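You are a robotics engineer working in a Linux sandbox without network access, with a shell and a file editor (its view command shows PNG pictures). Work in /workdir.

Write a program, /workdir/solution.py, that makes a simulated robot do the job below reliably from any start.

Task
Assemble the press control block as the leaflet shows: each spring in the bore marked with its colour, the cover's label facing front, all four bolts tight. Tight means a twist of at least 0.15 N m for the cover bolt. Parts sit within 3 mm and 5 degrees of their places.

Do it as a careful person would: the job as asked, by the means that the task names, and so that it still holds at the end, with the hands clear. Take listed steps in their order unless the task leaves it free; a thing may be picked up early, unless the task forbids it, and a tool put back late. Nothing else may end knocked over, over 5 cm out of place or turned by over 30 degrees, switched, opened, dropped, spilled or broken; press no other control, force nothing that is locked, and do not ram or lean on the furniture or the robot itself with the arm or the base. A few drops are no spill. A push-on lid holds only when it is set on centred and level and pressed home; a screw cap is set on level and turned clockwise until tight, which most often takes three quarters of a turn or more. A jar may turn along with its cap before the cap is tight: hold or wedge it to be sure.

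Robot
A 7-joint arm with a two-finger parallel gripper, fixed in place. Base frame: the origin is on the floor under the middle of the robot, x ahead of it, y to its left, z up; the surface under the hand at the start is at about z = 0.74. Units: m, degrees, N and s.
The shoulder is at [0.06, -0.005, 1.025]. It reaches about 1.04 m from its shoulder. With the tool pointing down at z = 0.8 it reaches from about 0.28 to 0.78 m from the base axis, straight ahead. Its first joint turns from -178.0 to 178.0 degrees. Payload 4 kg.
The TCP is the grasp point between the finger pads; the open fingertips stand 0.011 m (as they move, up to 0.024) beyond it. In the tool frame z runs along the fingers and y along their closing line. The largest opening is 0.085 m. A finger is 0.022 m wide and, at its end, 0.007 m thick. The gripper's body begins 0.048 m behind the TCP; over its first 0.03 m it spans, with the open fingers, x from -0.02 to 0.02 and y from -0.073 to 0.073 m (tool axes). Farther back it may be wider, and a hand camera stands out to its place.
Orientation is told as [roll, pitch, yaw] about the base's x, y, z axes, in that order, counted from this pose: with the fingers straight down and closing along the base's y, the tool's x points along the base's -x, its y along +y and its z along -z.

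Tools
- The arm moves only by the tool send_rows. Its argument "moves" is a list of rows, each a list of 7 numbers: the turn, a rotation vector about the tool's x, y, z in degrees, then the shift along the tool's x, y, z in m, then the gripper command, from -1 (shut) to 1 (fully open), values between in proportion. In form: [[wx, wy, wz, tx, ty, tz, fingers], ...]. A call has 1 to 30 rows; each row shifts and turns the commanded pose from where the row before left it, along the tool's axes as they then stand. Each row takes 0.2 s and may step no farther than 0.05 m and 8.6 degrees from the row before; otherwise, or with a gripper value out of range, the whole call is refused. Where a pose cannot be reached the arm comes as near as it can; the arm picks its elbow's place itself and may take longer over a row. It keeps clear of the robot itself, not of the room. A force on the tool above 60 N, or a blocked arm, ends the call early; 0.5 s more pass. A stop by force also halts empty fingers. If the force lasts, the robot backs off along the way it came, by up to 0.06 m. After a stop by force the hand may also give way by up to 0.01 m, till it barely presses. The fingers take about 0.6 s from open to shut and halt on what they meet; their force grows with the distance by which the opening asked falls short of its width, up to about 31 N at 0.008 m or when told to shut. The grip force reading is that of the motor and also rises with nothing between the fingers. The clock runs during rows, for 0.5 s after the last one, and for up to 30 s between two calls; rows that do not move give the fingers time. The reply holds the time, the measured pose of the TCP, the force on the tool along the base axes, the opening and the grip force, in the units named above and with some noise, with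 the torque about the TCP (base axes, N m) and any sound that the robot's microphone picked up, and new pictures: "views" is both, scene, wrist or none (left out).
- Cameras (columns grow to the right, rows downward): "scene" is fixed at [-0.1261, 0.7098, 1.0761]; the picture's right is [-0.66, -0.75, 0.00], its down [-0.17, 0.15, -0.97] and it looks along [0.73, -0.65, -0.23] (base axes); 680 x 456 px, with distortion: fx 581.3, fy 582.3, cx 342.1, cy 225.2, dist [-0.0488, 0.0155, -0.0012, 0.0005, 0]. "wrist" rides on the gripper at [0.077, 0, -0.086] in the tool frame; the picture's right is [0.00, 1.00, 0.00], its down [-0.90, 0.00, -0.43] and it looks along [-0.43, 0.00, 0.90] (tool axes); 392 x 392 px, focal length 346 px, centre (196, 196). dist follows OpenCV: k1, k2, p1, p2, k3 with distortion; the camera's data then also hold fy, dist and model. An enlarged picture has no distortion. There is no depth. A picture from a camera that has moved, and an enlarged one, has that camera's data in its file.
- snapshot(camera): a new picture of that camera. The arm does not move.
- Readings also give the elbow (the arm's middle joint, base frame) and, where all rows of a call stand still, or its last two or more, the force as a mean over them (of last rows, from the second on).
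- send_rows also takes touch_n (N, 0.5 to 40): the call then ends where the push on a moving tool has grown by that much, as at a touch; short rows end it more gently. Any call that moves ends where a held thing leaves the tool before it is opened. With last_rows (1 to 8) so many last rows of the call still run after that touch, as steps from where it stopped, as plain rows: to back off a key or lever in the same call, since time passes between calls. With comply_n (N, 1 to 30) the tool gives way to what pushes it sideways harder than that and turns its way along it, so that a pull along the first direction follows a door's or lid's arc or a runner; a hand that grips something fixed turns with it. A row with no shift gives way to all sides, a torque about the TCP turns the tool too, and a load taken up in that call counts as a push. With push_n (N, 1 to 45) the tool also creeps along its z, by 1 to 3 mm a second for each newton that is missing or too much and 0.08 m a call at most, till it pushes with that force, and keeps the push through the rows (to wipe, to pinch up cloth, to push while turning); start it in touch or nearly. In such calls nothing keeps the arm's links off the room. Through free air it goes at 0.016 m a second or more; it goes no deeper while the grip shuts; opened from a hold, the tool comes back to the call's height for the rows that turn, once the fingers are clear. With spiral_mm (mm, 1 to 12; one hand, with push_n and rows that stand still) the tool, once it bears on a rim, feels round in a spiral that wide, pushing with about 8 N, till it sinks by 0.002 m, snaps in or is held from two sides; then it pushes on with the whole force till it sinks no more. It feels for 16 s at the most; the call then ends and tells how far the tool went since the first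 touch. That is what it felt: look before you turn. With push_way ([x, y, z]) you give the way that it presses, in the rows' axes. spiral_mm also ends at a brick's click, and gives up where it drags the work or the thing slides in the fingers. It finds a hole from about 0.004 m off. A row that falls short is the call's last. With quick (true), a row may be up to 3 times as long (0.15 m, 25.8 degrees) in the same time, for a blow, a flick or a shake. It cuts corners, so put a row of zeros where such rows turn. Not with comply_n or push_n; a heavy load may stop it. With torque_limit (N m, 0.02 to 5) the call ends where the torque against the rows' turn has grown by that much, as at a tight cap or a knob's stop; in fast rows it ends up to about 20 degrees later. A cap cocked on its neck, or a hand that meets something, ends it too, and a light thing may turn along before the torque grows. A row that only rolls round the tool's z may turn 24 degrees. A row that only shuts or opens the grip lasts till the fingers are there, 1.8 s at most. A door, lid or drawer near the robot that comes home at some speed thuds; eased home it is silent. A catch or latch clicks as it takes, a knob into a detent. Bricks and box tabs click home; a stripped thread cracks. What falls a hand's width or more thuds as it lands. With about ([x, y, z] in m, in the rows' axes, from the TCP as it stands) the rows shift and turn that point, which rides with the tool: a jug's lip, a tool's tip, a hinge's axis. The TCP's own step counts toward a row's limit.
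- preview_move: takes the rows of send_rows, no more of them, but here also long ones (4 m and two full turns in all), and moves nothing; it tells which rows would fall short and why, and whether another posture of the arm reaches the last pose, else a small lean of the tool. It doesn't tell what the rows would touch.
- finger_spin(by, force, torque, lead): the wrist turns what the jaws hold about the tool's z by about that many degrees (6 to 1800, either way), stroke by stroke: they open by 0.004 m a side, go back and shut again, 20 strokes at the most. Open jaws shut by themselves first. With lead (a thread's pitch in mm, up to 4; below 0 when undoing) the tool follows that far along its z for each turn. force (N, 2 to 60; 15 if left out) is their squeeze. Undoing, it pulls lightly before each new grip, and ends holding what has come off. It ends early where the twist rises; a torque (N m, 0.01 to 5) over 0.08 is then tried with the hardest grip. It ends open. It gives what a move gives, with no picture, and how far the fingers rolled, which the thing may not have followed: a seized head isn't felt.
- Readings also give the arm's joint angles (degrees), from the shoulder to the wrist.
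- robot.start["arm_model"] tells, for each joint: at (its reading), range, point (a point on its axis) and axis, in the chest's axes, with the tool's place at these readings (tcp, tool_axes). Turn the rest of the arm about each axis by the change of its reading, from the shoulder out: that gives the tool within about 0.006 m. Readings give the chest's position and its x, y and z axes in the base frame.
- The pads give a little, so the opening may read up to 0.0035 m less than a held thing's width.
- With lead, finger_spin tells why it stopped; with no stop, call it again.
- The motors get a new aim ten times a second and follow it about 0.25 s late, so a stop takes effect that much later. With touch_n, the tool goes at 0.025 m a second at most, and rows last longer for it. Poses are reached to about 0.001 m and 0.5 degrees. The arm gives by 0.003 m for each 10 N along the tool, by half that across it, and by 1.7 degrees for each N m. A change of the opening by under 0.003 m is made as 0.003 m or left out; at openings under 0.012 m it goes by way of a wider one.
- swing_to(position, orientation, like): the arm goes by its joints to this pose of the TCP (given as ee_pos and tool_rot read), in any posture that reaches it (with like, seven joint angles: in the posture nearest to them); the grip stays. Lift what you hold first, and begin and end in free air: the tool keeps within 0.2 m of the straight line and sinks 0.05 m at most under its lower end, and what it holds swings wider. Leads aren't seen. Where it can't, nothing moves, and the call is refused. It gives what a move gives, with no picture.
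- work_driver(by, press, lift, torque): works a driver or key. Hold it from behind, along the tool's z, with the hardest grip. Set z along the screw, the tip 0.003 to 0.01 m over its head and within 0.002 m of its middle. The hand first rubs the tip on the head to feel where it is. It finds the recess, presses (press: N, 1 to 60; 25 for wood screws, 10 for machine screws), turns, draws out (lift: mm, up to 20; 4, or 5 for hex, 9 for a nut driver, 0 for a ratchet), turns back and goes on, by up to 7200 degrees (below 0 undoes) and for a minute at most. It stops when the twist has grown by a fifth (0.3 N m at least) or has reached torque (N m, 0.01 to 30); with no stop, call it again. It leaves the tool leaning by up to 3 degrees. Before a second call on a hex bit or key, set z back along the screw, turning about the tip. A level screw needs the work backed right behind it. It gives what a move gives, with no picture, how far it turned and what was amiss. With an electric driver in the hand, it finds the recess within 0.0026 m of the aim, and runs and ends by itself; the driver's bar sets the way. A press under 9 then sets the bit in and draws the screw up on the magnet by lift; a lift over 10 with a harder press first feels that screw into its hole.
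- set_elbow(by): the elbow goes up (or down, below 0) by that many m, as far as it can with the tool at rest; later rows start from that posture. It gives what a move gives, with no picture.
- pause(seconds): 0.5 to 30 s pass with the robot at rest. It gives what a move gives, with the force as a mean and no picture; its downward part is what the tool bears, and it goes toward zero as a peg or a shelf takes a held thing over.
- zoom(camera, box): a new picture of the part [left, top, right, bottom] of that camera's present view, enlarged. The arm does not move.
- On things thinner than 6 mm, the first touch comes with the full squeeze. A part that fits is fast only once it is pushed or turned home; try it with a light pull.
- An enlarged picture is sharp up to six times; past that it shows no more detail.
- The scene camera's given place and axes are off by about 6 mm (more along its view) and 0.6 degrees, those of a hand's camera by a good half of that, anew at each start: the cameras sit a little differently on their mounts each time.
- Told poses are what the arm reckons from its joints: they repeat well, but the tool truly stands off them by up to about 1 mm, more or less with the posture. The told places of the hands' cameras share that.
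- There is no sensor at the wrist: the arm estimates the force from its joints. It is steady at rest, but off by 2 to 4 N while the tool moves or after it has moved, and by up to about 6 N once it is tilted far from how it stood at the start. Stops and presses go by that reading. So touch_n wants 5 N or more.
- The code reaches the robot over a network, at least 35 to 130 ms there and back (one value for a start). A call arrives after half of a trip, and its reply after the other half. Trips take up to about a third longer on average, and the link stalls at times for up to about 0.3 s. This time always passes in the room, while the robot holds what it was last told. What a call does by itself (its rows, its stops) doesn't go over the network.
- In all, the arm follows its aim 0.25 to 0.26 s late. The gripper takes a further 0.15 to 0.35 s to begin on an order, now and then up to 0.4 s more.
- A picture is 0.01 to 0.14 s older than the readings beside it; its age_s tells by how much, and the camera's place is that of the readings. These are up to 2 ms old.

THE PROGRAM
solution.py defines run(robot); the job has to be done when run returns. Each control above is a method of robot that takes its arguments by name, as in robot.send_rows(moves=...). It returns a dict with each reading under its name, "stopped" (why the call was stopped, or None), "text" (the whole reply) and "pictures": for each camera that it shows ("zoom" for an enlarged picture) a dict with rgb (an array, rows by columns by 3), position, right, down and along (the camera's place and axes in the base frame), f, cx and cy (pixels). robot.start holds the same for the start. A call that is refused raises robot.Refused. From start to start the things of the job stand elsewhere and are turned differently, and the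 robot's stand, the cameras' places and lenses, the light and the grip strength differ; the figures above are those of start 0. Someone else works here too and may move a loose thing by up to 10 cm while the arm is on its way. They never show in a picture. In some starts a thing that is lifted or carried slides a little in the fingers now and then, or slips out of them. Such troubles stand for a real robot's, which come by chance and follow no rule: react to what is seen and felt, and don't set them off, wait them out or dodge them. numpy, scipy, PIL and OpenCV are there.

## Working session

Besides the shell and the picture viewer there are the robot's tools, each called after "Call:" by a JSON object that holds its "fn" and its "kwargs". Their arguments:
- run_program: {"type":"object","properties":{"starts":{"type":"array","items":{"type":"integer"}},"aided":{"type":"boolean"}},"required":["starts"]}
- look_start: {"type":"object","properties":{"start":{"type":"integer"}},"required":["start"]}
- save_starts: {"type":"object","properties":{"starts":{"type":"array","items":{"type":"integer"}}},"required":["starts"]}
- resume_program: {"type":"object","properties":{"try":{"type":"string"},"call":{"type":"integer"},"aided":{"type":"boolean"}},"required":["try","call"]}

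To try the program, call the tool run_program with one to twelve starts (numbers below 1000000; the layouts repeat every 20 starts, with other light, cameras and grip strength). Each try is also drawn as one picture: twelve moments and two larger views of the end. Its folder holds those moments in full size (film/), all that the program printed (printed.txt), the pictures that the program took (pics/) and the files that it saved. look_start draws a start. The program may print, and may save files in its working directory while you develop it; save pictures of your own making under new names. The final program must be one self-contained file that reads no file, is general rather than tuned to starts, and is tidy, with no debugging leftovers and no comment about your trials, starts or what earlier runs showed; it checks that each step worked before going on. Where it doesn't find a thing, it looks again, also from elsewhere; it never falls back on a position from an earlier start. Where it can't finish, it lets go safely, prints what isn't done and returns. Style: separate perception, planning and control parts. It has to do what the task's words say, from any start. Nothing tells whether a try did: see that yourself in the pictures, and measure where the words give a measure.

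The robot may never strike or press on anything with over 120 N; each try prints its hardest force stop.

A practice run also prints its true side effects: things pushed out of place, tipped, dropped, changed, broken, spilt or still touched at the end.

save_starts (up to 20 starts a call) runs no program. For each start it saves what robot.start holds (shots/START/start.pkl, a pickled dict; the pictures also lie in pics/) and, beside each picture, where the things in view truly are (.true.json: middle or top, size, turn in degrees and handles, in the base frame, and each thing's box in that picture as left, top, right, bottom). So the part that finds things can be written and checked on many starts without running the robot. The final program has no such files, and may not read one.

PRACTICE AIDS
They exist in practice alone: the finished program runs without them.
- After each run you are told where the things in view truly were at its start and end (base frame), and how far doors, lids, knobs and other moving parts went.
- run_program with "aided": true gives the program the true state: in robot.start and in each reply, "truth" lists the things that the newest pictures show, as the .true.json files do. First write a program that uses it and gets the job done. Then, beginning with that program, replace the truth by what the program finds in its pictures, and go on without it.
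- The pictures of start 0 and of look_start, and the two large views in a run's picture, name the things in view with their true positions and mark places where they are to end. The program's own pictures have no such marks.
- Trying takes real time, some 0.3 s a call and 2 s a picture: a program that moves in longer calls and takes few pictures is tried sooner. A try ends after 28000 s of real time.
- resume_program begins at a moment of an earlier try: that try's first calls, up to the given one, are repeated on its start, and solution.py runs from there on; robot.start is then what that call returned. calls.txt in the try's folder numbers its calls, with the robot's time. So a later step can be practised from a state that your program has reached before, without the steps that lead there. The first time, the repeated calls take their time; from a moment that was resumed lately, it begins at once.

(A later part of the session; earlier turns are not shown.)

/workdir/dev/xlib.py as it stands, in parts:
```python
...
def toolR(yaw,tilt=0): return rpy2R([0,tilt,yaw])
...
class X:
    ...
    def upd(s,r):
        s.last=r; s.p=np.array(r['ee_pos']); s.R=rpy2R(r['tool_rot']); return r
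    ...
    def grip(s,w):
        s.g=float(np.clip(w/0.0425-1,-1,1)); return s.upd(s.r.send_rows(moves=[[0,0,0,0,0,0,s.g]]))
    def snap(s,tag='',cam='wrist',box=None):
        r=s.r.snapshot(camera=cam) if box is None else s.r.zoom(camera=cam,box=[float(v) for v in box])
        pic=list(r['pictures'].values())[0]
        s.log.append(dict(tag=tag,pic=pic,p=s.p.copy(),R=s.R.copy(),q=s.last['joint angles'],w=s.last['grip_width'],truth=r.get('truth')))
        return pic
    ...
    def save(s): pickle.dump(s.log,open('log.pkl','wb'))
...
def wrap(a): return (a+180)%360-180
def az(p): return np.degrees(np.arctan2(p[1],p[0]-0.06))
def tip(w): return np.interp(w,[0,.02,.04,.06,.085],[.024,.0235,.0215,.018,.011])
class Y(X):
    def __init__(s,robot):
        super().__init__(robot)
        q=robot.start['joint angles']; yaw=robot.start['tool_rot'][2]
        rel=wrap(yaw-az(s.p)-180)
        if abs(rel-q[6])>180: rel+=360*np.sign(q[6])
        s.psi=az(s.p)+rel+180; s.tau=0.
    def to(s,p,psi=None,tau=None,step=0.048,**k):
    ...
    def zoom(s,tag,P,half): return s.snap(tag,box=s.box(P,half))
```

Call:
{"fn": "run_program", "kwargs": {"starts": [0], "aided": true}}

```text
start 0: the program ran to its end; ended at 79 s after 52 calls; force stops 0; side effects: none; picture: runs/006_start0/film.png
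truly, at the start (base frame, m): valve cage middle [0.666, 0.271, 0.767], turned -66.0 degrees; hollow poppet middle [0.434, 0.325, 0.767], turned -10.0 degrees; green poppet spring middle [0.605, 0.335, 0.766], turned -90.0 degrees; valve cage middle [0.682, 0.334, 0.767], turned 115.0 degrees; hollow poppet middle [0.68, 0.412, 0.767], turned -100.0 degrees; red poppet spring middle [0.605, 0.427, 0.766], turned -90.0 degrees; valve cage middle [0.359, 0.377, 0.767], turned 57.0 degrees; hollow poppet middle [0.453, 0.199, 0.767], turned -92.0 degrees; blue poppet spring middle [0.605, 0.381, 0.766], turned -90.0 degrees; dowel pin middle [0.717, 0.024, 0.755], turned -172.0 degrees; dowel pin middle [0.711, -0.098, 0.755], turned -154.0 degrees; brass orifice middle [0.513, 0.109, 0.752], turned 154.0 degrees; blue control cover middle [0.492, -0.079, 0.756], turned 47.0 degrees; cover bolt middle [0.625, -0.16, 0.771], turned -90.0 degrees; cover bolt middle [0.625, -0.202, 0.771], turned -90.0 degrees; cover bolt middle [0.625, -0.244, 0.771], turned -90.0 degrees
truly, at the end (base frame, m): valve cage middle [0.58, 0.15, 0.779], turned 110.0 degrees; hollow poppet middle [0.434, 0.325, 0.767], turned -10.0 degrees; green poppet spring middle [0.605, 0.335, 0.766], turned -90.0 degrees; valve cage middle [0.58, 0.094, 0.779], turned -67.0 degrees; hollow poppet middle [0.68, 0.412, 0.767], turned -100.0 degrees; red poppet spring middle [0.605, 0.427, 0.766], turned -90.0 degrees; valve cage middle [0.58, 0.206, 0.779], turned -34.0 degrees; hollow poppet middle [0.453, 0.199, 0.767], turned -92.0 degrees; blue poppet spring middle [0.605, 0.381, 0.766], turned -90.0 degrees; dowel pin middle [0.717, 0.024, 0.755], turned -172.0 degrees; dowel pin middle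 [0.711, -0.098, 0.755], turned -154.0 degrees; brass orifice middle [0.513, 0.109, 0.752], turned 154.0 degrees; blue control cover middle [0.492, -0.079, 0.756], turned 47.0 degrees; cover bolt middle [0.625, -0.16, 0.771], turned -90.0 degrees; cover bolt middle [0.625, -0.202, 0.771], turned -90.0 degrees; cover bolt middle [0.625, -0.244, 0.771], turned -90.0 degrees
[42.3, 35.8, -14.2, 94.6, 10.7, 51.1, -60.4] None
 at t 12.6 real 9 [0.3587, 0.3771, 0.7997] [-0.2, -0.1, 180.0] F [0.6, 1.1, 1.3] w 0.0561 0.1 q [43.4, 41.3, -12.4, 97.9, 11.9, 41.9, -61.7] None
 shut t 14.4 real 12 [0.3592, 0.3774, 0.8007] [-0.3, -0.1, 180.0] F [0.6, 1.1, -0.1] w 0.0312 30.7 q [43.3, 41.3, -12.4, 97.8, 11.9, 42.0, -61.6] None
 hover t 21.1 real 20 [0.5793, 0.2061, 0.8658] [0.1, 0.0, 90.4] F [-0.5, 1.3, -1.8] w 0.0312 30.7 q [26.6, 43.0, 9.3, 77.3, -7.3, 60.3, -105.7] None
 in t 23.6 real 23 [0.5802, 0.2062, 0.8193] [-0.1, 0.1, 89.9] F [-2.8, 2.9, 1.3] w 0.0312 30.4 q [26.7, 46.6, 9.2, 79.9, -8.0, 54.1, -105.7] None
   bottom at -0.03639999999999999 
   truth [([0.666, 0.271, 0.767], 0), ([0.682, 0.334, 0.767], 0), ([0.58, 0.206, 0.779], 0)]
cage1 pre t 33.0 real 32 [0.6661, 0.271, 0.8609] [0.0, -0.2, -90.0] F [-1.9, 0.2, 0.3] w 0.0561 0.2 q [15.2, 61.4, -28.5, 44.3, 25.5, 78.8, 55.0] None
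 at t 36.1 real 34 [0.6661, 0.2708, 0.8] [-0.1, 0.4, -89.9] F [-1.0, 1.3, 0.8] w 0.0555 0.2 q [14.3, 64.7, -27.7, 48.7, 25.9, 71.2, 54.2] None
 shut t 37.7 real 36 [0.666, 0.2709, 0.8] [-0.1, 0.4, -89.9] F [-1.0, 1.6, 0.6] w 0.0312 31.3 q [14.3, 64.7, -27.7, 48.8, 25.9, 71.2, 54.2] None
 hover t 47.2 real 47 [0.5801, 0.1496, 0.8649] [-0.1, 0.1, 90.3] F [-0.2, 0.3, -2.6] w 0.0312 30.6 q [21.6, 40.9, 9.8, 81.8, -7.4, 57.9, -100.0] None
 in t 49.6 real 50 [0.5801, 0.1497, 0.8202] [-0.4, -0.2, 89.8] F [-0.7, 1.8, -1.5] w 0.0312 30.7 q [20.4, 44.2, 7.8, 84.7, -7.2, 51.2, -100.5] None
   bottom at -0.03480000000000005 
   truth [([0.58, 0.15, 0.779], 0), ([0.682, 0.334, 0.767], 0), ([0.58, 0.206, 0.779], 0)]
cage2 pre t 60.0 real 58 [0.6823, 0.3333, 0.8603] [-0.3, -0.2, -90.0] F [-3.0, 0.6, -0.1] w 0.0567 0.0 q [24.8, 70.4, -21.3, 20.9, 20.0, 90.3, 57.7] None
 at t 63.1 real 60 [0.6819, 0.3348, 0.801] [0.1, 0.2, -90.1] F [-1.3, 1.5, 1.9] w 0.0567 0.1 q [23.7, 71.7, -21.1, 29.5, 20.1, 80.5, 55.9] None
 shut t 64.8 real 62 [0.682, 0.3349, 0.8012] [0.1, 0.2, -90.1] F [-0.8, 1.7, 1.7] w 0.0312 30.8 q [23.7, 71.7, -21.1, 29.4, 20.1, 80.5, 56.0] None
 hover t 74.1 real 71 [0.5802, 0.095, 0.8667] [-0.1, 0.1, 89.7] F [0.3, 0.9, -1.4] w 0.0312 30.0 q [17.6, 39.5, 12.5, 84.7, -9.4, 56.8, -93.1] None
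 in t 76.6 real 75 [0.5799, 0.0932, 0.8194] [0.2, -0.1, 90.2] F [-0.3, 0.2, -1.0] w 0.0312 30.9 q [16.9, 43.4, 11.7, 87.1, -10.5, 50.7, -91.5] None
   bottom at -0.036800000000000055 
   truth [([0.58, 0.15, 0.779], 0), ([0.58, 0.094, 0.779], 0), ([0.58, 0.206, 0.779], 0)]
```

```bash
cd /workdir; cat > dev/tiles.py <<'E'
import pickle,sys,numpy as np,cv2,re
run=sys.argv[1]; pat=sys.argv[2] if len(sys.argv)>2 else '.'; n=int(sys.argv[3]) if len(sys.argv)>3 else 4
L=[e for e in pickle.load(open(f'runs/{run}/log.pkl','rb')) if re.search(pat,e['tag'])]
ims=[]
for e in L:
    a=cv2.resize(e['pic']['rgb'],(392,392)).copy(); cv2.putText(a,e['tag'],(4,16),0,.55,(255,255,0),1); ims.append(a)
while len(ims)%n: ims.append(ims[0]*0)
cv2.imwrite('dev/t.png',np.vstack([np.hstack(ims[i:i+n]) for i in range(0,len(ims),n)])[...,::-1])
E
python3 dev/tiles.py 006_start0 'cage[01]'; tail -3 runs/006_start0/calls.txt
```

```text
50 77.7 s send_rows
51 78.7 s send_rows
52 78.7 s zoom
```

View /workdir/dev/t.png

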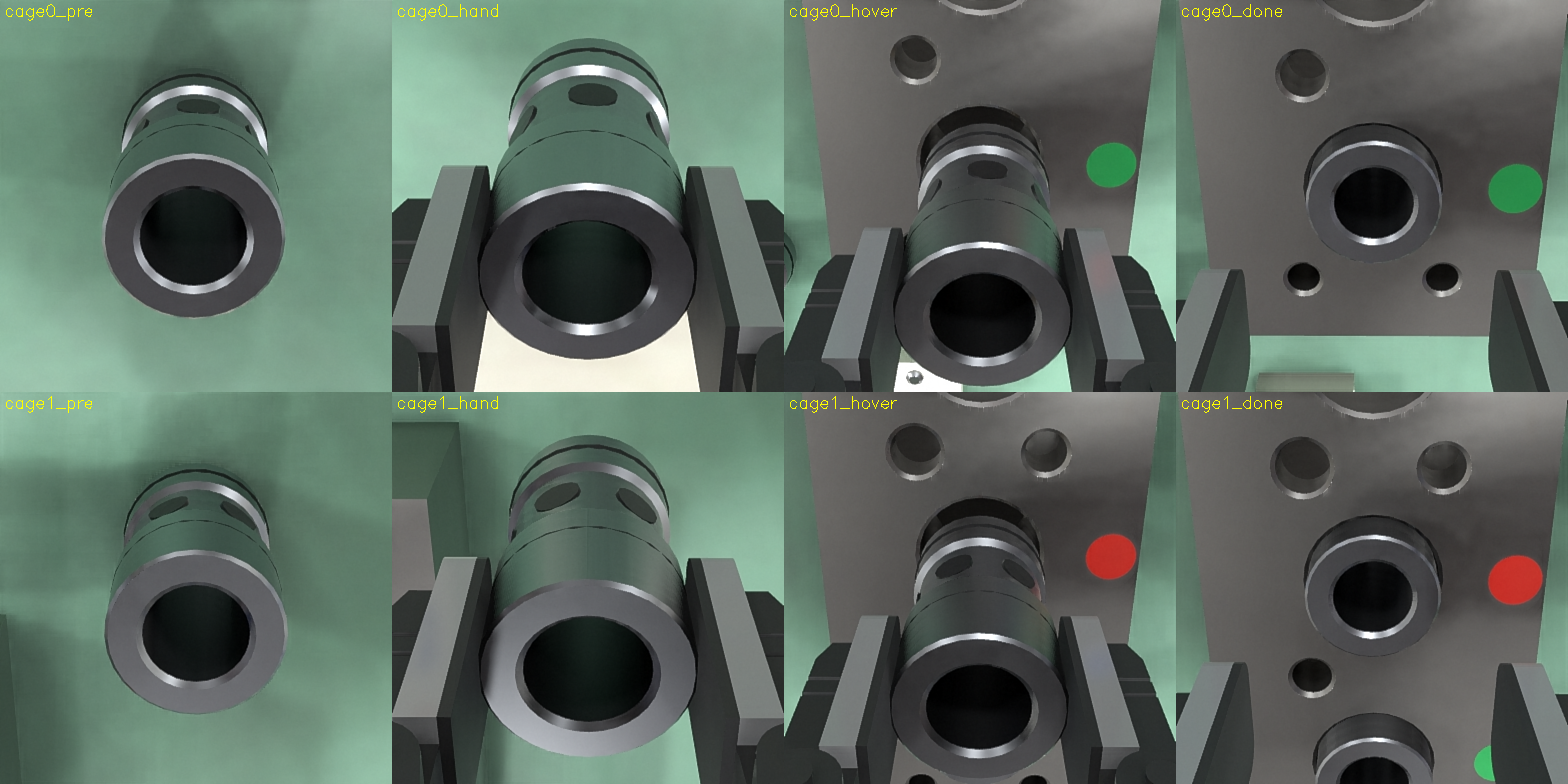

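```bash
cd /workdir; cat >> dev/xlib.py <<'E'
class Z(Y):
    """tracks the commanded pose"""
    def __init__(s,robot):
        super().__init__(robot); s.cp=s.p.copy(); s.cR=s.R.copy(); s.g=float(np.clip(s.last['grip_width']/0.0425-1,-1,1))
        if s.last['gripper_force']>10: s.g=-1.
    def to(s,p,psi=None,tau=None,step=0.048,still=0,**k):
        p=np.array(p,float)
        psi=s.psi if psi is None else az(p)+180+wrap(psi-az(p)-180); tau=s.tau if tau is None else tau
        n=max(1,int(np.ceil(max(np.hypot(psi-s.psi,tau-s.tau)/7.8,np.linalg.norm(p-s.cp)/step))))
        rows=[];pc,Rc=s.cp,s.cR
        for i in range(1,n+1):
            t=i/n;pn=s.cp+(p-s.cp)*t;Rn=toolR(s.psi+(psi-s.psi)*t,s.tau+(tau-s.tau)*t)
            rows.append([float(v) for v in (*Rot.from_matrix(Rc.T@Rn).as_rotvec(degrees=True),*(Rc.T@(pn-pc)),s.g)]);pc,Rc=pn,Rn
        rows+=[[0,0,0,0,0,0,s.g]]*still
        for i in range(0,len(rows),30): s.upd(s.r.send_rows(moves=rows[i:i+30],**k))
        s.psi,s.tau=psi,tau; s.cp,s.cR=pc,Rc
        if s.last['stopped']: s.cp,s.cR=s.p.copy(),s.R.copy()
        return s.last
    def brief(s,tag=''):
        r=s.last; print(tag,'t',r['time'],'p',r['ee_pos'],'err',np.round((s.p-s.cp)*1000,1),np.round(Rot.from_matrix(s.R@s.cR.T).as_rotvec(degrees=True),1),'F',r['ft_force'],'w',r['grip_width'],r['gripper_force'],r['stopped'] or '',s.extra())
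    def extra(s):
        std=('time','ee_pos','tool_rot','ft_force','wrist_torque','grip_w','gripper_f','joint a','elbow','chest')
        return ' | '.join(l for l in s.last['text'].split('\n') if not l.startswith(std))
E
cat dev/xlib.py > solution.py; cat >> solution.py <<'E'
def run(robot):
    x=Z(robot); x.snap(); T=x.log[-1]['truth']
    B=np.array([0.58,0.15,0.795])
    def get(n): return sorted([np.array(t['centre']) for t in T if n in t['name']],key=lambda c:c[0])
    x.to([0.5,0.1,0.95],180,0); x.brief('home')
    for i in range(3): x.upd(robot.pause(seconds=0.5)); x.brief(' pause')
    def do(name,c,h,d,dep,hole,psi,psi2,rimz,gap=0.002):
        top=c+[0,0,h/2]; g=top+[0,0,tip(d)-dep]
        x.g=(d+0.02)/0.0425-1
        x.to([*x.cp[:2],0.92]); x.to([*g[:2],0.92],psi,0); x.to(g+[0,0,0.05],still=2); x.brief(name+' pre')
        x.zoom(name+'_pre',c,0.03)
        x.to(g,touch_n=8); x.grip(0); x.brief(' shut')
        off=x.p[2]-(c[2]-h/2)
        x.to(g+[0,0,0.1]); x.zoom(name+'_hand',x.p-[0,0,0.025],0.025)
        x.to([*x.cp[:2],0.92]); H=B+[*hole,0]
        x.to([*H[:2],0.92],psi2); x.to([*H[:2],rimz+off+0.008],still=2); x.brief(' hover')
        x.zoom(name+'_hover',[*H[:2],rimz+0.01],0.04)
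        r=x.to([*H[:2],rimz+tip(d)+gap],touch_n=8); x.brief(' in'); print('   bottom at %.4f'%(x.p[2]-off-rimz))
        x.grip(d+0.008); x.to(x.cp+[0,0,0.05]); x.zoom(name+'_done',H,0.04)
        print('   truth',[(t['centre'],t['tilt']) for t in x.log[-1]['truth'] if name[:3] in t['name'] and abs(t['centre'][0]-.58)<.03 and 'spring' not in t['name'] or name in t['name']])
    for i,c in enumerate(get('hollow')): do('pop%d'%i,c,.054,.018,.016,(0,.056*(1-i)),[180,180,270][i],90,.806)
    for i,n in enumerate(('green','red','blue pop')): do(n,get(n)[0],.038,.012,.012,(0,.056*(1-i)),270,90,.812)
    do('brass',get('brass')[0],.024,.012,.010,(.016,-.028),180,90,.795,.002)
    x.save()
E
```

```text
(no output)
```

Call:
{"fn": "resume_program", "kwargs": {"try": "006_start0", "call": 51, "aided": true}}

```text
start 0: the program crashed; ended at 211 s after 92 calls; force stops 0; side effects: none; picture: runs/007_start0/film.png
truly, at the start (base frame, m): valve cage middle [0.666, 0.271, 0.767], turned -66.0 degrees; hollow poppet middle [0.434, 0.325, 0.767], turned -10.0 degrees; green poppet spring middle [0.605, 0.335, 0.766], turned -90.0 degrees; valve cage middle [0.682, 0.334, 0.767], turned 115.0 degrees; hollow poppet middle [0.68, 0.412, 0.767], turned -100.0 degrees; red poppet spring middle [0.605, 0.427, 0.766], turned -90.0 degrees; valve cage middle [0.359, 0.377, 0.767], turned 57.0 degrees; hollow poppet middle [0.453, 0.199, 0.767], turned -92.0 degrees; blue poppet spring middle [0.605, 0.381, 0.766], turned -90.0 degrees; dowel pin middle [0.717, 0.024, 0.755], turned -172.0 degrees; dowel pin middle [0.711, -0.098, 0.755], turned -154.0 degrees; brass orifice middle [0.513, 0.109, 0.752], turned 154.0 degrees; blue control cover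 middle [0.492, -0.079, 0.756], turned 47.0 degrees; cover bolt middle [0.625, -0.16, 0.771], turned -90.0 degrees; cover bolt middle [0.625, -0.202, 0.771], turned -90.0 degrees; cover bolt middle [0.625, -0.244, 0.771], turned -90.0 degrees
truly, at the end (base frame, m): valve cage middle [0.58, 0.15, 0.779], turned 110.0 degrees; hollow poppet middle [0.58, 0.206, 0.787], turned -107.0 degrees; green poppet spring middle [0.605, 0.335, 0.766], turned -90.0 degrees; valve cage middle [0.58, 0.094, 0.779], turned -67.0 degrees; hollow poppet middle [0.68, 0.412, 0.767], turned -100.0 degrees; red poppet spring middle [0.425, 0.196, 0.746], turned 56.0 degrees; valve cage middle [0.58, 0.206, 0.779], turned -34.0 degrees; hollow poppet middle [0.58, 0.15, 0.787], turned 175.0 degrees; blue poppet spring middle [0.605, 0.381, 0.766], turned -90.0 degrees; dowel pin middle [0.717, 0.024, 0.755], turned -172.0 degrees; dowel pin middle [0.711, -0.098, 0.755], turned -154.0 degrees; brass orifice middle [0.513, 0.109, 0.752], turned 154.0 degrees; blue control cover middle [0.492, -0.079, 0.756], turned 47.0 degrees; cover bolt middle [0.625, -0.16, 0.771], turned -90.0 degrees; cover bolt middle [0.625, -0.202, 0.771], turned -90.0 degrees; cover bolt middle [0.625, -0.244, 0.771], turned -90.0 degrees
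  joints allow a turn about the tool's z of: [80.0, -360.0]
   bottom at -0.0248
   truth [([0.605, 0.335, 0.766], 0)]
red pre t 182.0 p [0.6046, 0.4198, 0.8453] err [-0.4 -7.2 -1.4] [ -0.   -0.1 -28.9] F [-1.4, 2.1, -0.8] w 0.0321 0.1  mean force: [-1.18, 2.07, -1.48] | joints allow a turn about the tool's z of: [210.0, -160.0]
 shut t 185.7 p [0.6032, 0.421, 0.7957] err [-1.8 -6.  -1. ] [  0.1   0.1 -28.8] F [-2.6, 2.1, 0.0] w 0.012 30.7  mean force: [-1.92, 1.44, 0.06] | joints allow a turn about the tool's z of: [210.0, -170.0]
 hover t 194.4 p [0.4491, 0.1884, 0.8661] err [-130.9   38.4   -2.6] [  0.3  -0.2 -28.9] F [-1.4, 1.4, 1.4] w 0.012 31.0  mean force: [-0.94, 1.53, 0.64] | joints allow a turn about the tool's z of: [90.0, -360.0]
 in t 196.3 p [0.4492, 0.1879, 0.8353] err [-130.8   37.9   -2.4] [  0.2  -0.1 -28.9] F [-1.1, 2.2, 0.0] w 0.012 30.5  joints allow a turn about the tool's z of: [90.0, -360.0]
   bottom at -0.0254
   truth [([0.425, 0.196, 0.746], 90)]
blue pop pre t 206.4 p [0.5823, 0.3787, 0.8452] err [-22.7  -2.3  -1.5] [  0.   -0.2 -28.7] F [0.6, 2.4, -0.2] w 0.0315 0.1  mean force: [0.22, 2.22, 0.13] | joints allow a turn about the tool's z of: [220.0, -170.0]
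 shut t 210.4 p [0.5828, 0.3795, 0.8082] err [-0.4  0.1  0.2] [-0.4  0.3  0. ] F [-0.9, 1.1, -0.6] w 0.0 25.0  mean force: [-1.11, 1.0, 0.08] | joints allow a turn about the tool's z of: [220.0, -180.0]
Traceback (most recent call last):
  File "solution.py", line 115, in run
    for i,n in enumerate(('green','red','blue pop')): do(n,get(n)[0],.038,.012,.012,(0,.056*(1-i)),270,90,.812)
                                                      ~~^^^^^^^^^^^^^^^^^^^^^^^^^^^^^^^^^^^^^^^^^^^^^^^^^^^^^^^
  File "solution.py", line 107, in do
    x.to(g+[0,0,0.1]); x.zoom(name+'_hand',x.p-[0,0,0.025],0.025)
    ~~~~^^^^^^^^^^^^^
  File "solution.py", line 85, in to
    for i in range(0,len(rows),30): s.upd(s.r.send_rows(moves=rows[i:i+30],**k))
                                          ~~~~~~~~~~~~~^^^^^^^^^^^^^^^^^^^^^^^^
Refused: row 1 steps farther than a row can; nothing moved
```

```bash
cd /workdir; sed 's/mean force: \[[^]]*\]//; s/joints allow a turn about the tool.s z of//' runs/007_start0/printed.txt | head -24 | cut -c1-260
```

```text
home t 81.7 p [0.5002, 0.1002, 0.9499] err [ 0.2  0.2 -0.1] [ 0.  -0.3  0. ] F [0.6, 1.1, -1.1] w 0.0429 0.1  : [220.0, -250.0]
 pause t 82.8 p [0.5002, 0.1004, 0.9495] err [ 0.2  0.4 -0.5] [-0.1 -0.2 -0. ] F [0.5, 1.4, -1.1] w 0.0429 0.0  
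 pause t 83.8 p [0.5002, 0.1004, 0.9496] err [ 0.2  0.4 -0.4] [-0.1 -0.2 -0. ] F [0.4, 1.4, -1.1] w 0.0429 0.1  
 pause t 84.9 p [0.5002, 0.1004, 0.9496] err [ 0.2  0.4 -0.4] [-0.1 -0.2 -0. ] F [0.3, 1.4, -1.0] w 0.0429 0.0  
pop0 pre t 89.1 p [0.4338, 0.3254, 0.8507] err [-0.2  0.4 -0.9] [-0.1 -0.2 -0. ] F [-0.3, 0.7, 0.5] w 0.0375 0.1   | : [180.0, -270.0]
 shut t 92.8 p [0.4341, 0.3255, 0.8013] err [ 0.1  0.5 -0.2] [-0.1 -0.2 -0. ] F [-1.2, 1.4, -0.7] w 0.0177 30.8   | : [180.0, -270.0]
 hover t 99.1 p [0.5804, 0.2059, 0.8751] err [ 0.4 -0.1 -0.2] [-0.  -0.1 -0.3] F [-0.1, 0.8, -0.2] w 0.0177 30.9   | : [100.0, -330.0]
 in t 101.5 p [0.58, 0.206, 0.8315] err [ 0.  0. -0.] [-0.  -0.1 -0.3] F [0.0, 0.9, 1.0] w 0.0177 30.6  : [100.0, -330.0]
   bottom at -0.0358
   truth [([0.58, 0.206, 0.787], 0)]
pop1 pre t 109.3 p [0.4523, 0.1995, 0.8509] err [-0.7  0.5 -0.7] [ 0.  -0.1  0.1] F [0.7, 1.6, 0.5] w 0.0381 0.0   | : [210.0, -260.0]
 shut t 113.0 p [0.4528, 0.1991, 0.8012] err [-0.2  0.1 -0.3] [ 0.  -0.1  0.1] F [-0.6, 1.6, 0.2] w 0.018 31.1   | : [210.0, -260.0]
 hover t 119.3 p [0.5796, 0.1499, 0.874] err [-0.4 -0.1 -1.2] [-0.1 -0.1  0. ] F [-1.3, -0.1, -1.8] w 0.018 31.5   | : [110.0, -320.0]
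 in t 121.6 p [0.5795, 0.15, 0.8307] err [-0.5  0.  -0.9] [-0.1 -0.1  0. ] F [-1.1, 1.5, -0.3] w 0.018 30.9  : [110.0, -320.0]
   bottom at -0.0365
   truth [([0.58, 0.206, 0.787], 0), ([0.58, 0.15, 0.787], 0)]
pop2 pre t 131.9 p [0.6637, 0.3699, 0.8502] err [-16.3 -42.1  -1.4] [  0.1  -0.2 -28.7] F [-1.3, 2.3, 0.0] w 0.0381 0.1   | : [210.0, -150.0]
 shut t 135.7 p [0.6639, 0.37, 0.8003] err [-16.1 -42.   -1.2] [  0.2  -0.1 -28.7] F [-1.8, 0.4, 0.3] w 0.0 24.1   | : [210.0, -150.0]
 hover t 144.4 p [0.4232, 0.1393, 0.872] err [-156.8   45.3   -2.3] [  0.2  -0.3 -28.6] F [-0.1, 0.6, 0.6] w 0.0 24.1   | : [100.0, -360.0]
 in t 146.7 p [0.4229, 0.1387, 0.8289] err [-157.1   44.7   -2.7] [  0.3  -0.2 -28.6] F [-1.8, 1.8, 1.1] w 0.0 24.0  : [100.0, -360.0]
   bottom at -0.0374
   truth [([0.58, 0.206, 0.787], 0), ([0.58, 0.15, 0.787], 0)]
green pre t 156.9 p [0.5605, 0.339, 0.8442] err [-44.5   4.   -2.5] [  0.2  -0.1 -28.7] F [-1.4, 1.7, -0.9] w 0.0321 0.0   | : [230.0, -180.0]
 shut t 160.9 p [0.5609, 0.3389, 0.7946] err [-44.1   3.9  -2.1] [  0.2  -0.1 -28.7] F [-2.6, 1.3, 0.9] w 0.0 25.6   | : [230.0, -180.0]
```

```bash
cd /workdir
cat >> dev/xlib.py <<'E'
class W(Z):
    def to(s,p,psi=None,tau=None,**k):
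        r=super().to(p,psi,tau,**k)
        if not r['stopped'] and (np.linalg.norm(s.p-s.cp)>0.004 or Rot.from_matrix(s.R@s.cR.T).magnitude()>0.03):
            s.brief('SHORT'); s.cp,s.cR=s.p.copy(),s.R.copy()
        return r
    def extra(s):
        return ' | '.join(l for l in super().extra().split(' | ') if not l.startswith(('joints allow','mean force')))
def reach(p,psi,tau): return np.linalg.norm(np.array(p)-0.3095*toolR(psi,tau)[:,2]-[.06,0,1.025])
E
grep -n "" runs/007_start0/calls.txt | sed -n '80,86p'
cat dev/xlib.py > solution.py; cat >> solution.py <<'E'
def run(robot):
    x=W(robot); x.snap(); T=x.log[-1]['truth']
    B=np.array([0.58,0.15,0.795])
    def get(n): return sorted([np.array(t['centre']) for t in T if n in t['name']],key=lambda c:c[0])
    x.to([0.5,0.1,0.95],180,0)
    def do(name,c,h,d,dep,hole,psi,psi2,rimz,gap=0.002,tau=0):
        R=toolR(psi,tau); top=c+[0,0,h/2]; g=top-[0,0,dep]-R[:,2]*tip(d)
        x.g=(d+0.02)/0.0425-1
        x.to([*x.cp[:2],0.90]); x.to([*g[:2],0.88],psi,tau); x.to(g+[0,0,0.05],still=2)
        x.zoom(name+'_pre',c,0.03)
        x.to(g,touch_n=8); x.grip(0); x.brief(name+' shut')
        off=x.R.T@(c-[0,0,h/2]-x.p)
        x.to(g+[0,0,0.08]); x.zoom(name+'_hand',x.p+x.R@off+[0,0,h/2],0.025)
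        x.to([*x.cp[:2],0.90]); H=B+[*hole,0]; o=toolR(psi2,tau)@off; H[2]=rimz
        x.to([*(H-o)[:2],0.90],psi2); x.to(H-o+[0,0,0.008],still=2)
        x.zoom(name+'_hover',[*H[:2],rimz+0.01],0.04)
        r=x.to(H-o-[0,0,h-dep-gap],touch_n=8); x.brief(' in'); print('   bottom at %.4f'%(x.p[2]+o[2]-rimz))
        x.grip(d+0.006); x.to(x.cp+[0,0,0.05]); x.zoom(name+'_done',H,0.04)
        print('   truth',[(t['centre'],t['tilt']) for t in x.log[-1]['truth'] if np.linalg.norm(np.array(t['centre'])[:2]-H[:2])<.01])
    do('pop',np.array([.68,.412,.767]),.054,.018,.016,(0,-.056),215,90,.806,0.004,tau=20)
    for i,n in enumerate(('green','red','blue pop')): do(n,get(n)[0],.038,.012,.012,(0,.056*(1-i)),180,90,.814,tau=10)
    do('brass',get('brass')[0],.024,.012,.010,(.016,-.028),180,90,.795,.002)
    do('dowel0',get('dowel')[0],.03,.01,.010,(.016,.028),180,90,.795,.002,tau=10)
    do('dowel1',get('dowel')[1],.03,.01,.010,(-.016,-.028),180,90,.795,.002,tau=10)
    x.save()
E
```

```text
80:80 114.4 s zoom
81:81 115.2 s send_rows
82:82 118.1 s send_rows
83:83 119.3 s send_rows
84:84 119.3 s zoom
85:85 121.6 s send_rows
86:86 123.1 s send_rows
```

Call:
{"fn": "resume_program", "kwargs": {"try": "007_start0", "call": 87, "aided": true}}

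```text
start 0: the program ran to its end; ended at 265 s after 114 calls; force stops 0; side effects: none; picture: runs/008_start0/film.png
truly, at the start (base frame, m): valve cage middle [0.666, 0.271, 0.767], turned -66.0 degrees; hollow poppet middle [0.434, 0.325, 0.767], turned -10.0 degrees; green poppet spring middle [0.605, 0.335, 0.766], turned -90.0 degrees; valve cage middle [0.682, 0.334, 0.767], turned 115.0 degrees; hollow poppet middle [0.68, 0.412, 0.767], turned -100.0 degrees; red poppet spring middle [0.605, 0.427, 0.766], turned -90.0 degrees; valve cage middle [0.359, 0.377, 0.767], turned 57.0 degrees; hollow poppet middle [0.453, 0.199, 0.767], turned -92.0 degrees; blue poppet spring middle [0.605, 0.381, 0.766], turned -90.0 degrees; dowel pin middle [0.717, 0.024, 0.755], turned -172.0 degrees; dowel pin middle [0.711, -0.098, 0.755], turned -154.0 degrees; brass orifice middle [0.513, 0.109, 0.752], turned 154.0 degrees; blue control cover middle [0.492, -0.079, 0.756], turned 47.0 degrees; cover bolt middle [0.625, -0.16, 0.771], turned -90.0 degrees; cover bolt middle [0.625, -0.202, 0.771], turned -90.0 degrees; cover bolt middle [0.625, -0.244, 0.771], turned -90.0 degrees
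truly, at the end (base frame, m): valve cage middle [0.58, 0.15, 0.779], turned 110.0 degrees; hollow poppet middle [0.58, 0.207, 0.787], turned -110.0 degrees; green poppet spring middle [0.58, 0.207, 0.803], turned 173.0 degrees; valve cage middle [0.58, 0.094, 0.779], turned -67.0 degrees; hollow poppet middle [0.58, 0.094, 0.787], turned 135.0 degrees; red poppet spring middle [0.58, 0.15, 0.803], turned 178.0 degrees; valve cage middle [0.58, 0.206, 0.779], turned -37.0 degrees; hollow poppet middle [0.58, 0.15, 0.787], turned 175.0 degrees; blue poppet spring middle [0.58, 0.094, 0.803], turned -172.0 degrees; dowel pin middle [0.564, 0.122, 0.795], turned 98.0 degrees; dowel pin middle [0.596, 0.178, 0.795], turned 115.0 degrees; brass orifice middle [0.594, 0.12, 0.803], turned 74.0 degrees; blue control cover middle [0.492, -0.079, 0.756], turned 47.0 degrees; cover bolt middle [0.625, -0.16, 0.771], turned -90.0 degrees; cover bolt middle [0.625, -0.202, 0.771], turned -90.0 degrees; cover bolt middle [0.625, -0.244, 0.771], turned -90.0 degrees
ttom at -0.0241
   truth [([0.58, 0.206, 0.787], 0), ([0.58, 0.207, 0.803], 0), ([0.58, 0.206, 0.779], 0)]
red shut t 176.6 p [0.6021, 0.4273, 0.7969] err [1.2 0.3 0.6] [-0.2  0.  -0.1] F [0.3, 0.9, 1.1] w 0.012 31.0  
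 in t 184.4 p [0.5812, 0.1531, 0.8392] err [ 1.1  0.2 -0.7] [ 0.1  0.1 -0. ] F [-1.5, 1.3, -0.2] w 0.012 30.8  
   bottom at -0.0247
   truth [([0.58, 0.15, 0.779], 0), ([0.58, 0.15, 0.803], 0), ([0.58, 0.15, 0.787], 0)]
blue pop shut t 195.8 p [0.6019, 0.3817, 0.7968] err [1.  0.7 0.5] [ 0.1 -0.3 -0.3] F [-0.4, 1.8, 1.7] w 0.012 30.9  
 in t 203.7 p [0.5813, 0.097, 0.8392] err [ 0.5  0.2 -0.6] [ 0.1  0.2 -0. ] F [-0.6, 1.0, 1.6] w 0.012 31.0  
   bottom at -0.0246
   truth [([0.58, 0.094, 0.779], 0), ([0.58, 0.094, 0.787], 0), ([0.58, 0.094, 0.803], 0)]
brass shut t 215.4 p [0.5139, 0.1103, 0.7772] err [ 0.9  1.3 -0.5] [ 0.2 -0.  -0.2] F [-1.2, 0.8, 1.5] w 0.012 30.6  
 in t 222.9 p [0.5989, 0.1221, 0.8329] err [0. 0. 0.] [0. 0. 0.] F [-0.4, 1.6, 1.1] w 0.012 30.8 stopped in row 1: the force on the tool changed by as much as was asked; the commanded pose now lies on the row's line, as far along as the tool got stopped in row 1: the force on the tool changed by as much as was asked; the commanded pose now lies on the row's line, as far along as the tool got
   bottom at 0.0007
   truth [([0.594, 0.12, 0.803], 20)]
dowel0 shut t 234.9 p [0.7051, -0.0988, 0.7815] err [-1.8 -0.8 -1.9] [ 0.2  0.2 -0.2] F [-0.4, 2.5, 1.4] w 0.0099 30.8  
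 in t 243.1 p [0.5958, 0.1837, 0.8215] err [0. 0. 0.] [0. 0. 0.] F [-2.2, 1.6, 1.4] w 0.0099 31.2 stopped in row 1: the force on the tool changed by as much as was asked; the commanded pose now lies on the row's line, as far along as the tool got stopped in row 1: the force on the tool changed by as much as was asked; the commanded pose now lies on the row's line, as far along as the tool got
   bottom at -0.0150
   truth [([0.596, 0.178, 0.795], 0)]
dowel1 shut t 254.6 p [0.7109, 0.0239, 0.7824] err [-2.  -0.1 -1. ] [ 0.2  0.3 -0.2] F [-0.9, 3.0, 1.4] w 0.0099 30.9  
 in t 262.8 p [0.564, 0.1283, 0.8224] err [0. 0. 0.] [0. 0. 0.] F [0.9, 1.2, 3.2] w 0.0099 31.4 stopped in row 1: the force on the tool changed by as much as was asked; the commanded pose now lies on the row's line, as far along as the tool got stopped in row 1: the force on the tool changed by as much as was asked; the commanded pose now lies on the row's line, as far along as the tool got
   bottom at -0.0150
   truth [([0.564, 0.122, 0.795], 0)]
```

```bash
cd /workdir; python3 dev/tiles.py 008_start0 'pop_|green|brass|dowel1'
grep -n "20[3-7]\.[0-9] s" runs/008_start0/calls.txt
```

```text
150:150 203.7 s send_rows
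151:151 204.8 s send_rows
152:152 205.8 s send_rows
153:153 205.8 s zoom
154:154 207.1 s send_rows
```

View /workdir/dev/t.png

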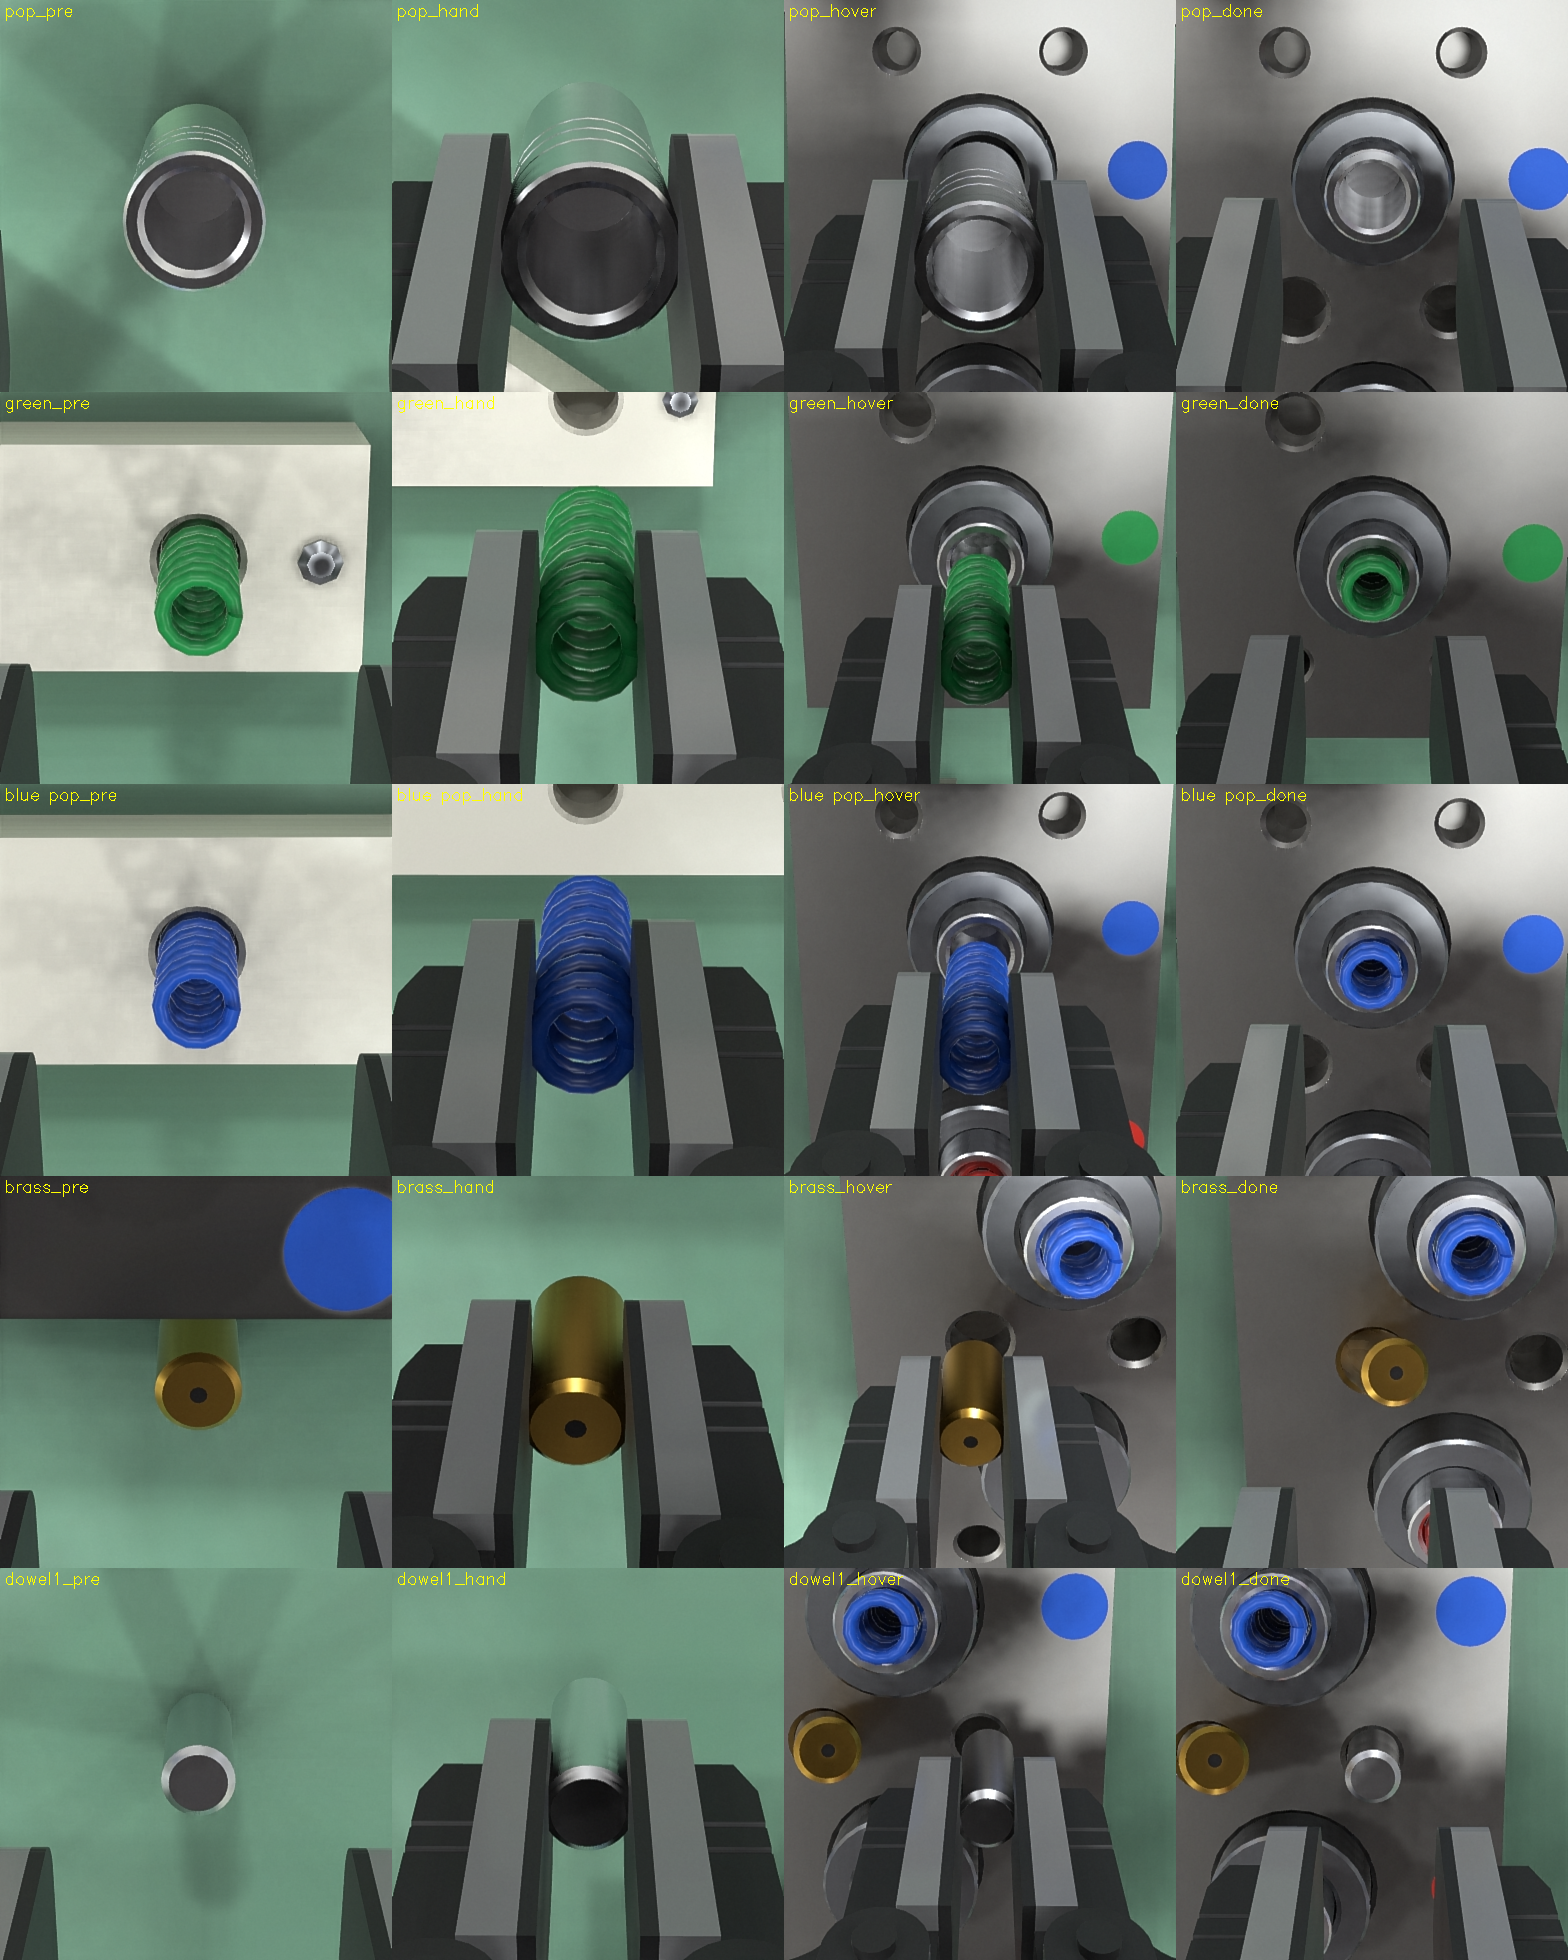

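```bash
cd /workdir; cat dev/xlib.py > solution.py; cat >> solution.py <<'E'
def run(robot):
    x=W(robot); x.snap(); T=x.log[-1]['truth']
    B=np.array([0.58,0.15,0.795])
    def get(n): return sorted([np.array(t['centre']) for t in T if n in t['name']],key=lambda c:c[0])
    def fix():
        e=x.cp-x.p; t=x.cp.copy(); x.to(x.cp+e,still=1); x.cp=t
    def do(name,c,h,d,dep,hole,psi,psi2,rimz,depth,tau=0):
        R=toolR(psi,tau); top=c+[0,0,h/2]; g=top-[0,0,dep]-R[:,2]*tip(d)
        x.g=(d+0.02)/0.0425-1
        x.to([*x.cp[:2],0.90]); x.to([*g[:2],0.88],psi,tau); x.to(g+[0,0,0.05],still=2)
        x.zoom(name+'_pre',c,0.03)
        x.to(g,touch_n=8); x.grip(0); x.brief(name+' shut')
        off=x.R.T@(c-[0,0,h/2]-x.p); off[1]=0
        x.to(g+[0,0,0.08]); x.zoom(name+'_hand',x.p+x.R@off+[0,0,h/2],0.025)
        x.to([*x.cp[:2],0.92]); H=B+[*hole,0]; o=toolR(psi2,tau)@off; H[2]=rimz
        x.to([*(H-o)[:2],0.92],psi2); x.to(H-o+[0,0,0.008],still=2)
        x.zoom(name+'_hover',[*H[:2],rimz+0.01],0.04)
        r=x.to(H-o-[0,0,depth],touch_n=8); x.brief(' in'); print('   bottom at %.4f'%(x.p[2]+o[2]-rimz))
        if 'bolt' in name: return
        x.grip(d+0.006); x.to(x.cp+[0,0,0.05]); x.zoom(name+'_done',H,0.04)
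        print('   truth',[(t['centre'],t['tilt']) for t in x.log[-1]['truth'] if np.linalg.norm(np.array(t['centre'])[:2]-H[:2])<.01])
    do('brass',get('brass')[0],.024,.012,.008,(.016,-.028),180,90,.795,.012)
    do('dowel0',get('dowel')[0],.03,.01,.010,(.016,.028),180,90,.795,.008,tau=10)
    do('dowel1',get('dowel')[1],.03,.01,.010,(-.016,-.028),180,90,.795,.008,tau=10)
    c=get('control cover')[0]; u=np.array([np.cos(np.radians(47)),np.sin(np.radians(47)),0])
    x.g=1.; x.to([*x.cp[:2],0.92]); g=c+[0,0,.016-.02+tip(.056)]-u*0.006
    x.to([*g[:2],0.92],227,0,still=2); x.snap('cover_pre'); x.upd(robot.pause(seconds=1)); x.brief('empty')
    x.to(g+[0,0,.03]);x.to(g,touch_n=8); x.grip(0); x.brief('cover shut'); x.to(g+[0,0,.13],still=3); x.brief('lifted'); print(x.last['wrist_torque']); x.snap('cover_hand')
    H=B+[0,-.006,g[2]-.74]
    x.to([*H[:2],x.cp[2]],90); x.to(H+[0,0,.035],still=2); x.snap('cover_hover');x.snap('cover_hover','scene',[240,160,420,320]); x.brief('hover')
    x.to(H-[0,0,.003],touch_n=12); x.brief('down'); print(x.p[2]-H[2])
    x.grip(.075); x.to(x.cp+[0,0,.09]); x.snap('cover_done'); print([t for t in x.log[-1]['truth'] if 'control' in t['name']])
    do('bolt',np.array([.625,-.16,.7715]),.053,.013,.007,(.018,.082),180,180,.827,.036)
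    for i in range(3):
        x.upd(robot.finger_spin(by=1800,lead=1.25,force=15,torque=0.25)); x.cp=x.p.copy(); x.cR=x.R.copy(); x.brief('spin'); print(x.last['joint angles'],[k for k in x.last]); x.snap('spun')
    x.save()
E
```

```text
(no output)
```

Call:
{"fn": "resume_program", "kwargs": {"try": "008_start0", "call": 152, "aided": true}}

```text
start 0: the program crashed; ended at 206 s after 2 calls; force stops 0; side effects: none; picture: runs/009_start0/film.png
truly, at the start (base frame, m): valve cage middle [0.666, 0.271, 0.767], turned -66.0 degrees; hollow poppet middle [0.434, 0.325, 0.767], turned -10.0 degrees; green poppet spring middle [0.605, 0.335, 0.766], turned -90.0 degrees; valve cage middle [0.682, 0.334, 0.767], turned 115.0 degrees; hollow poppet middle [0.68, 0.412, 0.767], turned -100.0 degrees; red poppet spring middle [0.605, 0.427, 0.766], turned -90.0 degrees; valve cage middle [0.359, 0.377, 0.767], turned 57.0 degrees; hollow poppet middle [0.453, 0.199, 0.767], turned -92.0 degrees; blue poppet spring middle [0.605, 0.381, 0.766], turned -90.0 degrees; dowel pin middle [0.717, 0.024, 0.755], turned -172.0 degrees; dowel pin middle [0.711, -0.098, 0.755], turned -154.0 degrees; brass orifice middle [0.513, 0.109, 0.752], turned 154.0 degrees; blue control cover middle [0.492, -0.079, 0.756], turned 47.0 degrees; cover bolt middle [0.625, -0.16, 0.771], turned -90.0 degrees; cover bolt middle [0.625, -0.202, 0.771], turned -90.0 degrees; cover bolt middle [0.625, -0.244, 0.771], turned -90.0 degrees
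truly, at the end (base frame, m): valve cage middle [0.58, 0.15, 0.779], turned 110.0 degrees; hollow poppet middle [0.58, 0.206, 0.787], turned -107.0 degrees; green poppet spring middle [0.58, 0.207, 0.803], turned 176.0 degrees; valve cage middle [0.58, 0.094, 0.779], turned -67.0 degrees; hollow poppet middle [0.58, 0.094, 0.787], turned 135.0 degrees; red poppet spring middle [0.58, 0.15, 0.803], turned 178.0 degrees; valve cage middle [0.58, 0.206, 0.779], turned -34.0 degrees; hollow poppet middle [0.58, 0.15, 0.787], turned 175.0 degrees; blue poppet spring middle [0.58, 0.094, 0.803], turned -172.0 degrees; dowel pin middle [0.717, 0.024, 0.755], turned -172.0 degrees; dowel pin middle [0.711, -0.098, 0.755], turned -154.0 degrees; brass orifice middle [0.513, 0.109, 0.752], turned 154.0 degrees; blue control cover middle [0.492, -0.079, 0.756], turned 47.0 degrees; cover bolt middle [0.625, -0.16, 0.771], turned -90.0 degrees; cover bolt middle [0.625, -0.202, 0.771], turned -90.0 degrees; cover bolt middle [0.625, -0.244, 0.771], turned -90.0 degrees
Traceback (most recent call last):
  File "solution.py", line 124, in run
    do('brass',get('brass')[0],.024,.012,.008,(.016,-.028),180,90,.795,.012)
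    ~~^^^^^^^^^^^^^^^^^^^^^^^^^^^^^^^^^^^^^^^^^^^^^^^^^^^^^^^^^^^^^^^^^^^^^^
  File "solution.py", line 112, in do
    x.to([*x.cp[:2],0.90]); x.to([*g[:2],0.88],psi,tau); x.to(g+[0,0,0.05],still=2)
    ~~~~^^^^^^^^^^^^^^^^^^
  File "solution.py", line 96, in to
    r=super().to(p,psi,tau,**k)
  File "solution.py", line 85, in to
    for i in range(0,len(rows),30): s.upd(s.r.send_rows(moves=rows[i:i+30],**k))
                                          ~~~~~~~~~~~~~^^^^^^^^^^^^^^^^^^^^^^^^
Refused: row 1 steps farther than a row can; nothing moved
```

```bash
cd /workdir; sed -i 's/s.psi=az(s.p)+rel+180; s.tau=0./s.psi=az(s.p)+rel+180; s.tau=robot.start["tool_rot"][1]/' dev/xlib.py solution.py
```

```text
(no output)
```

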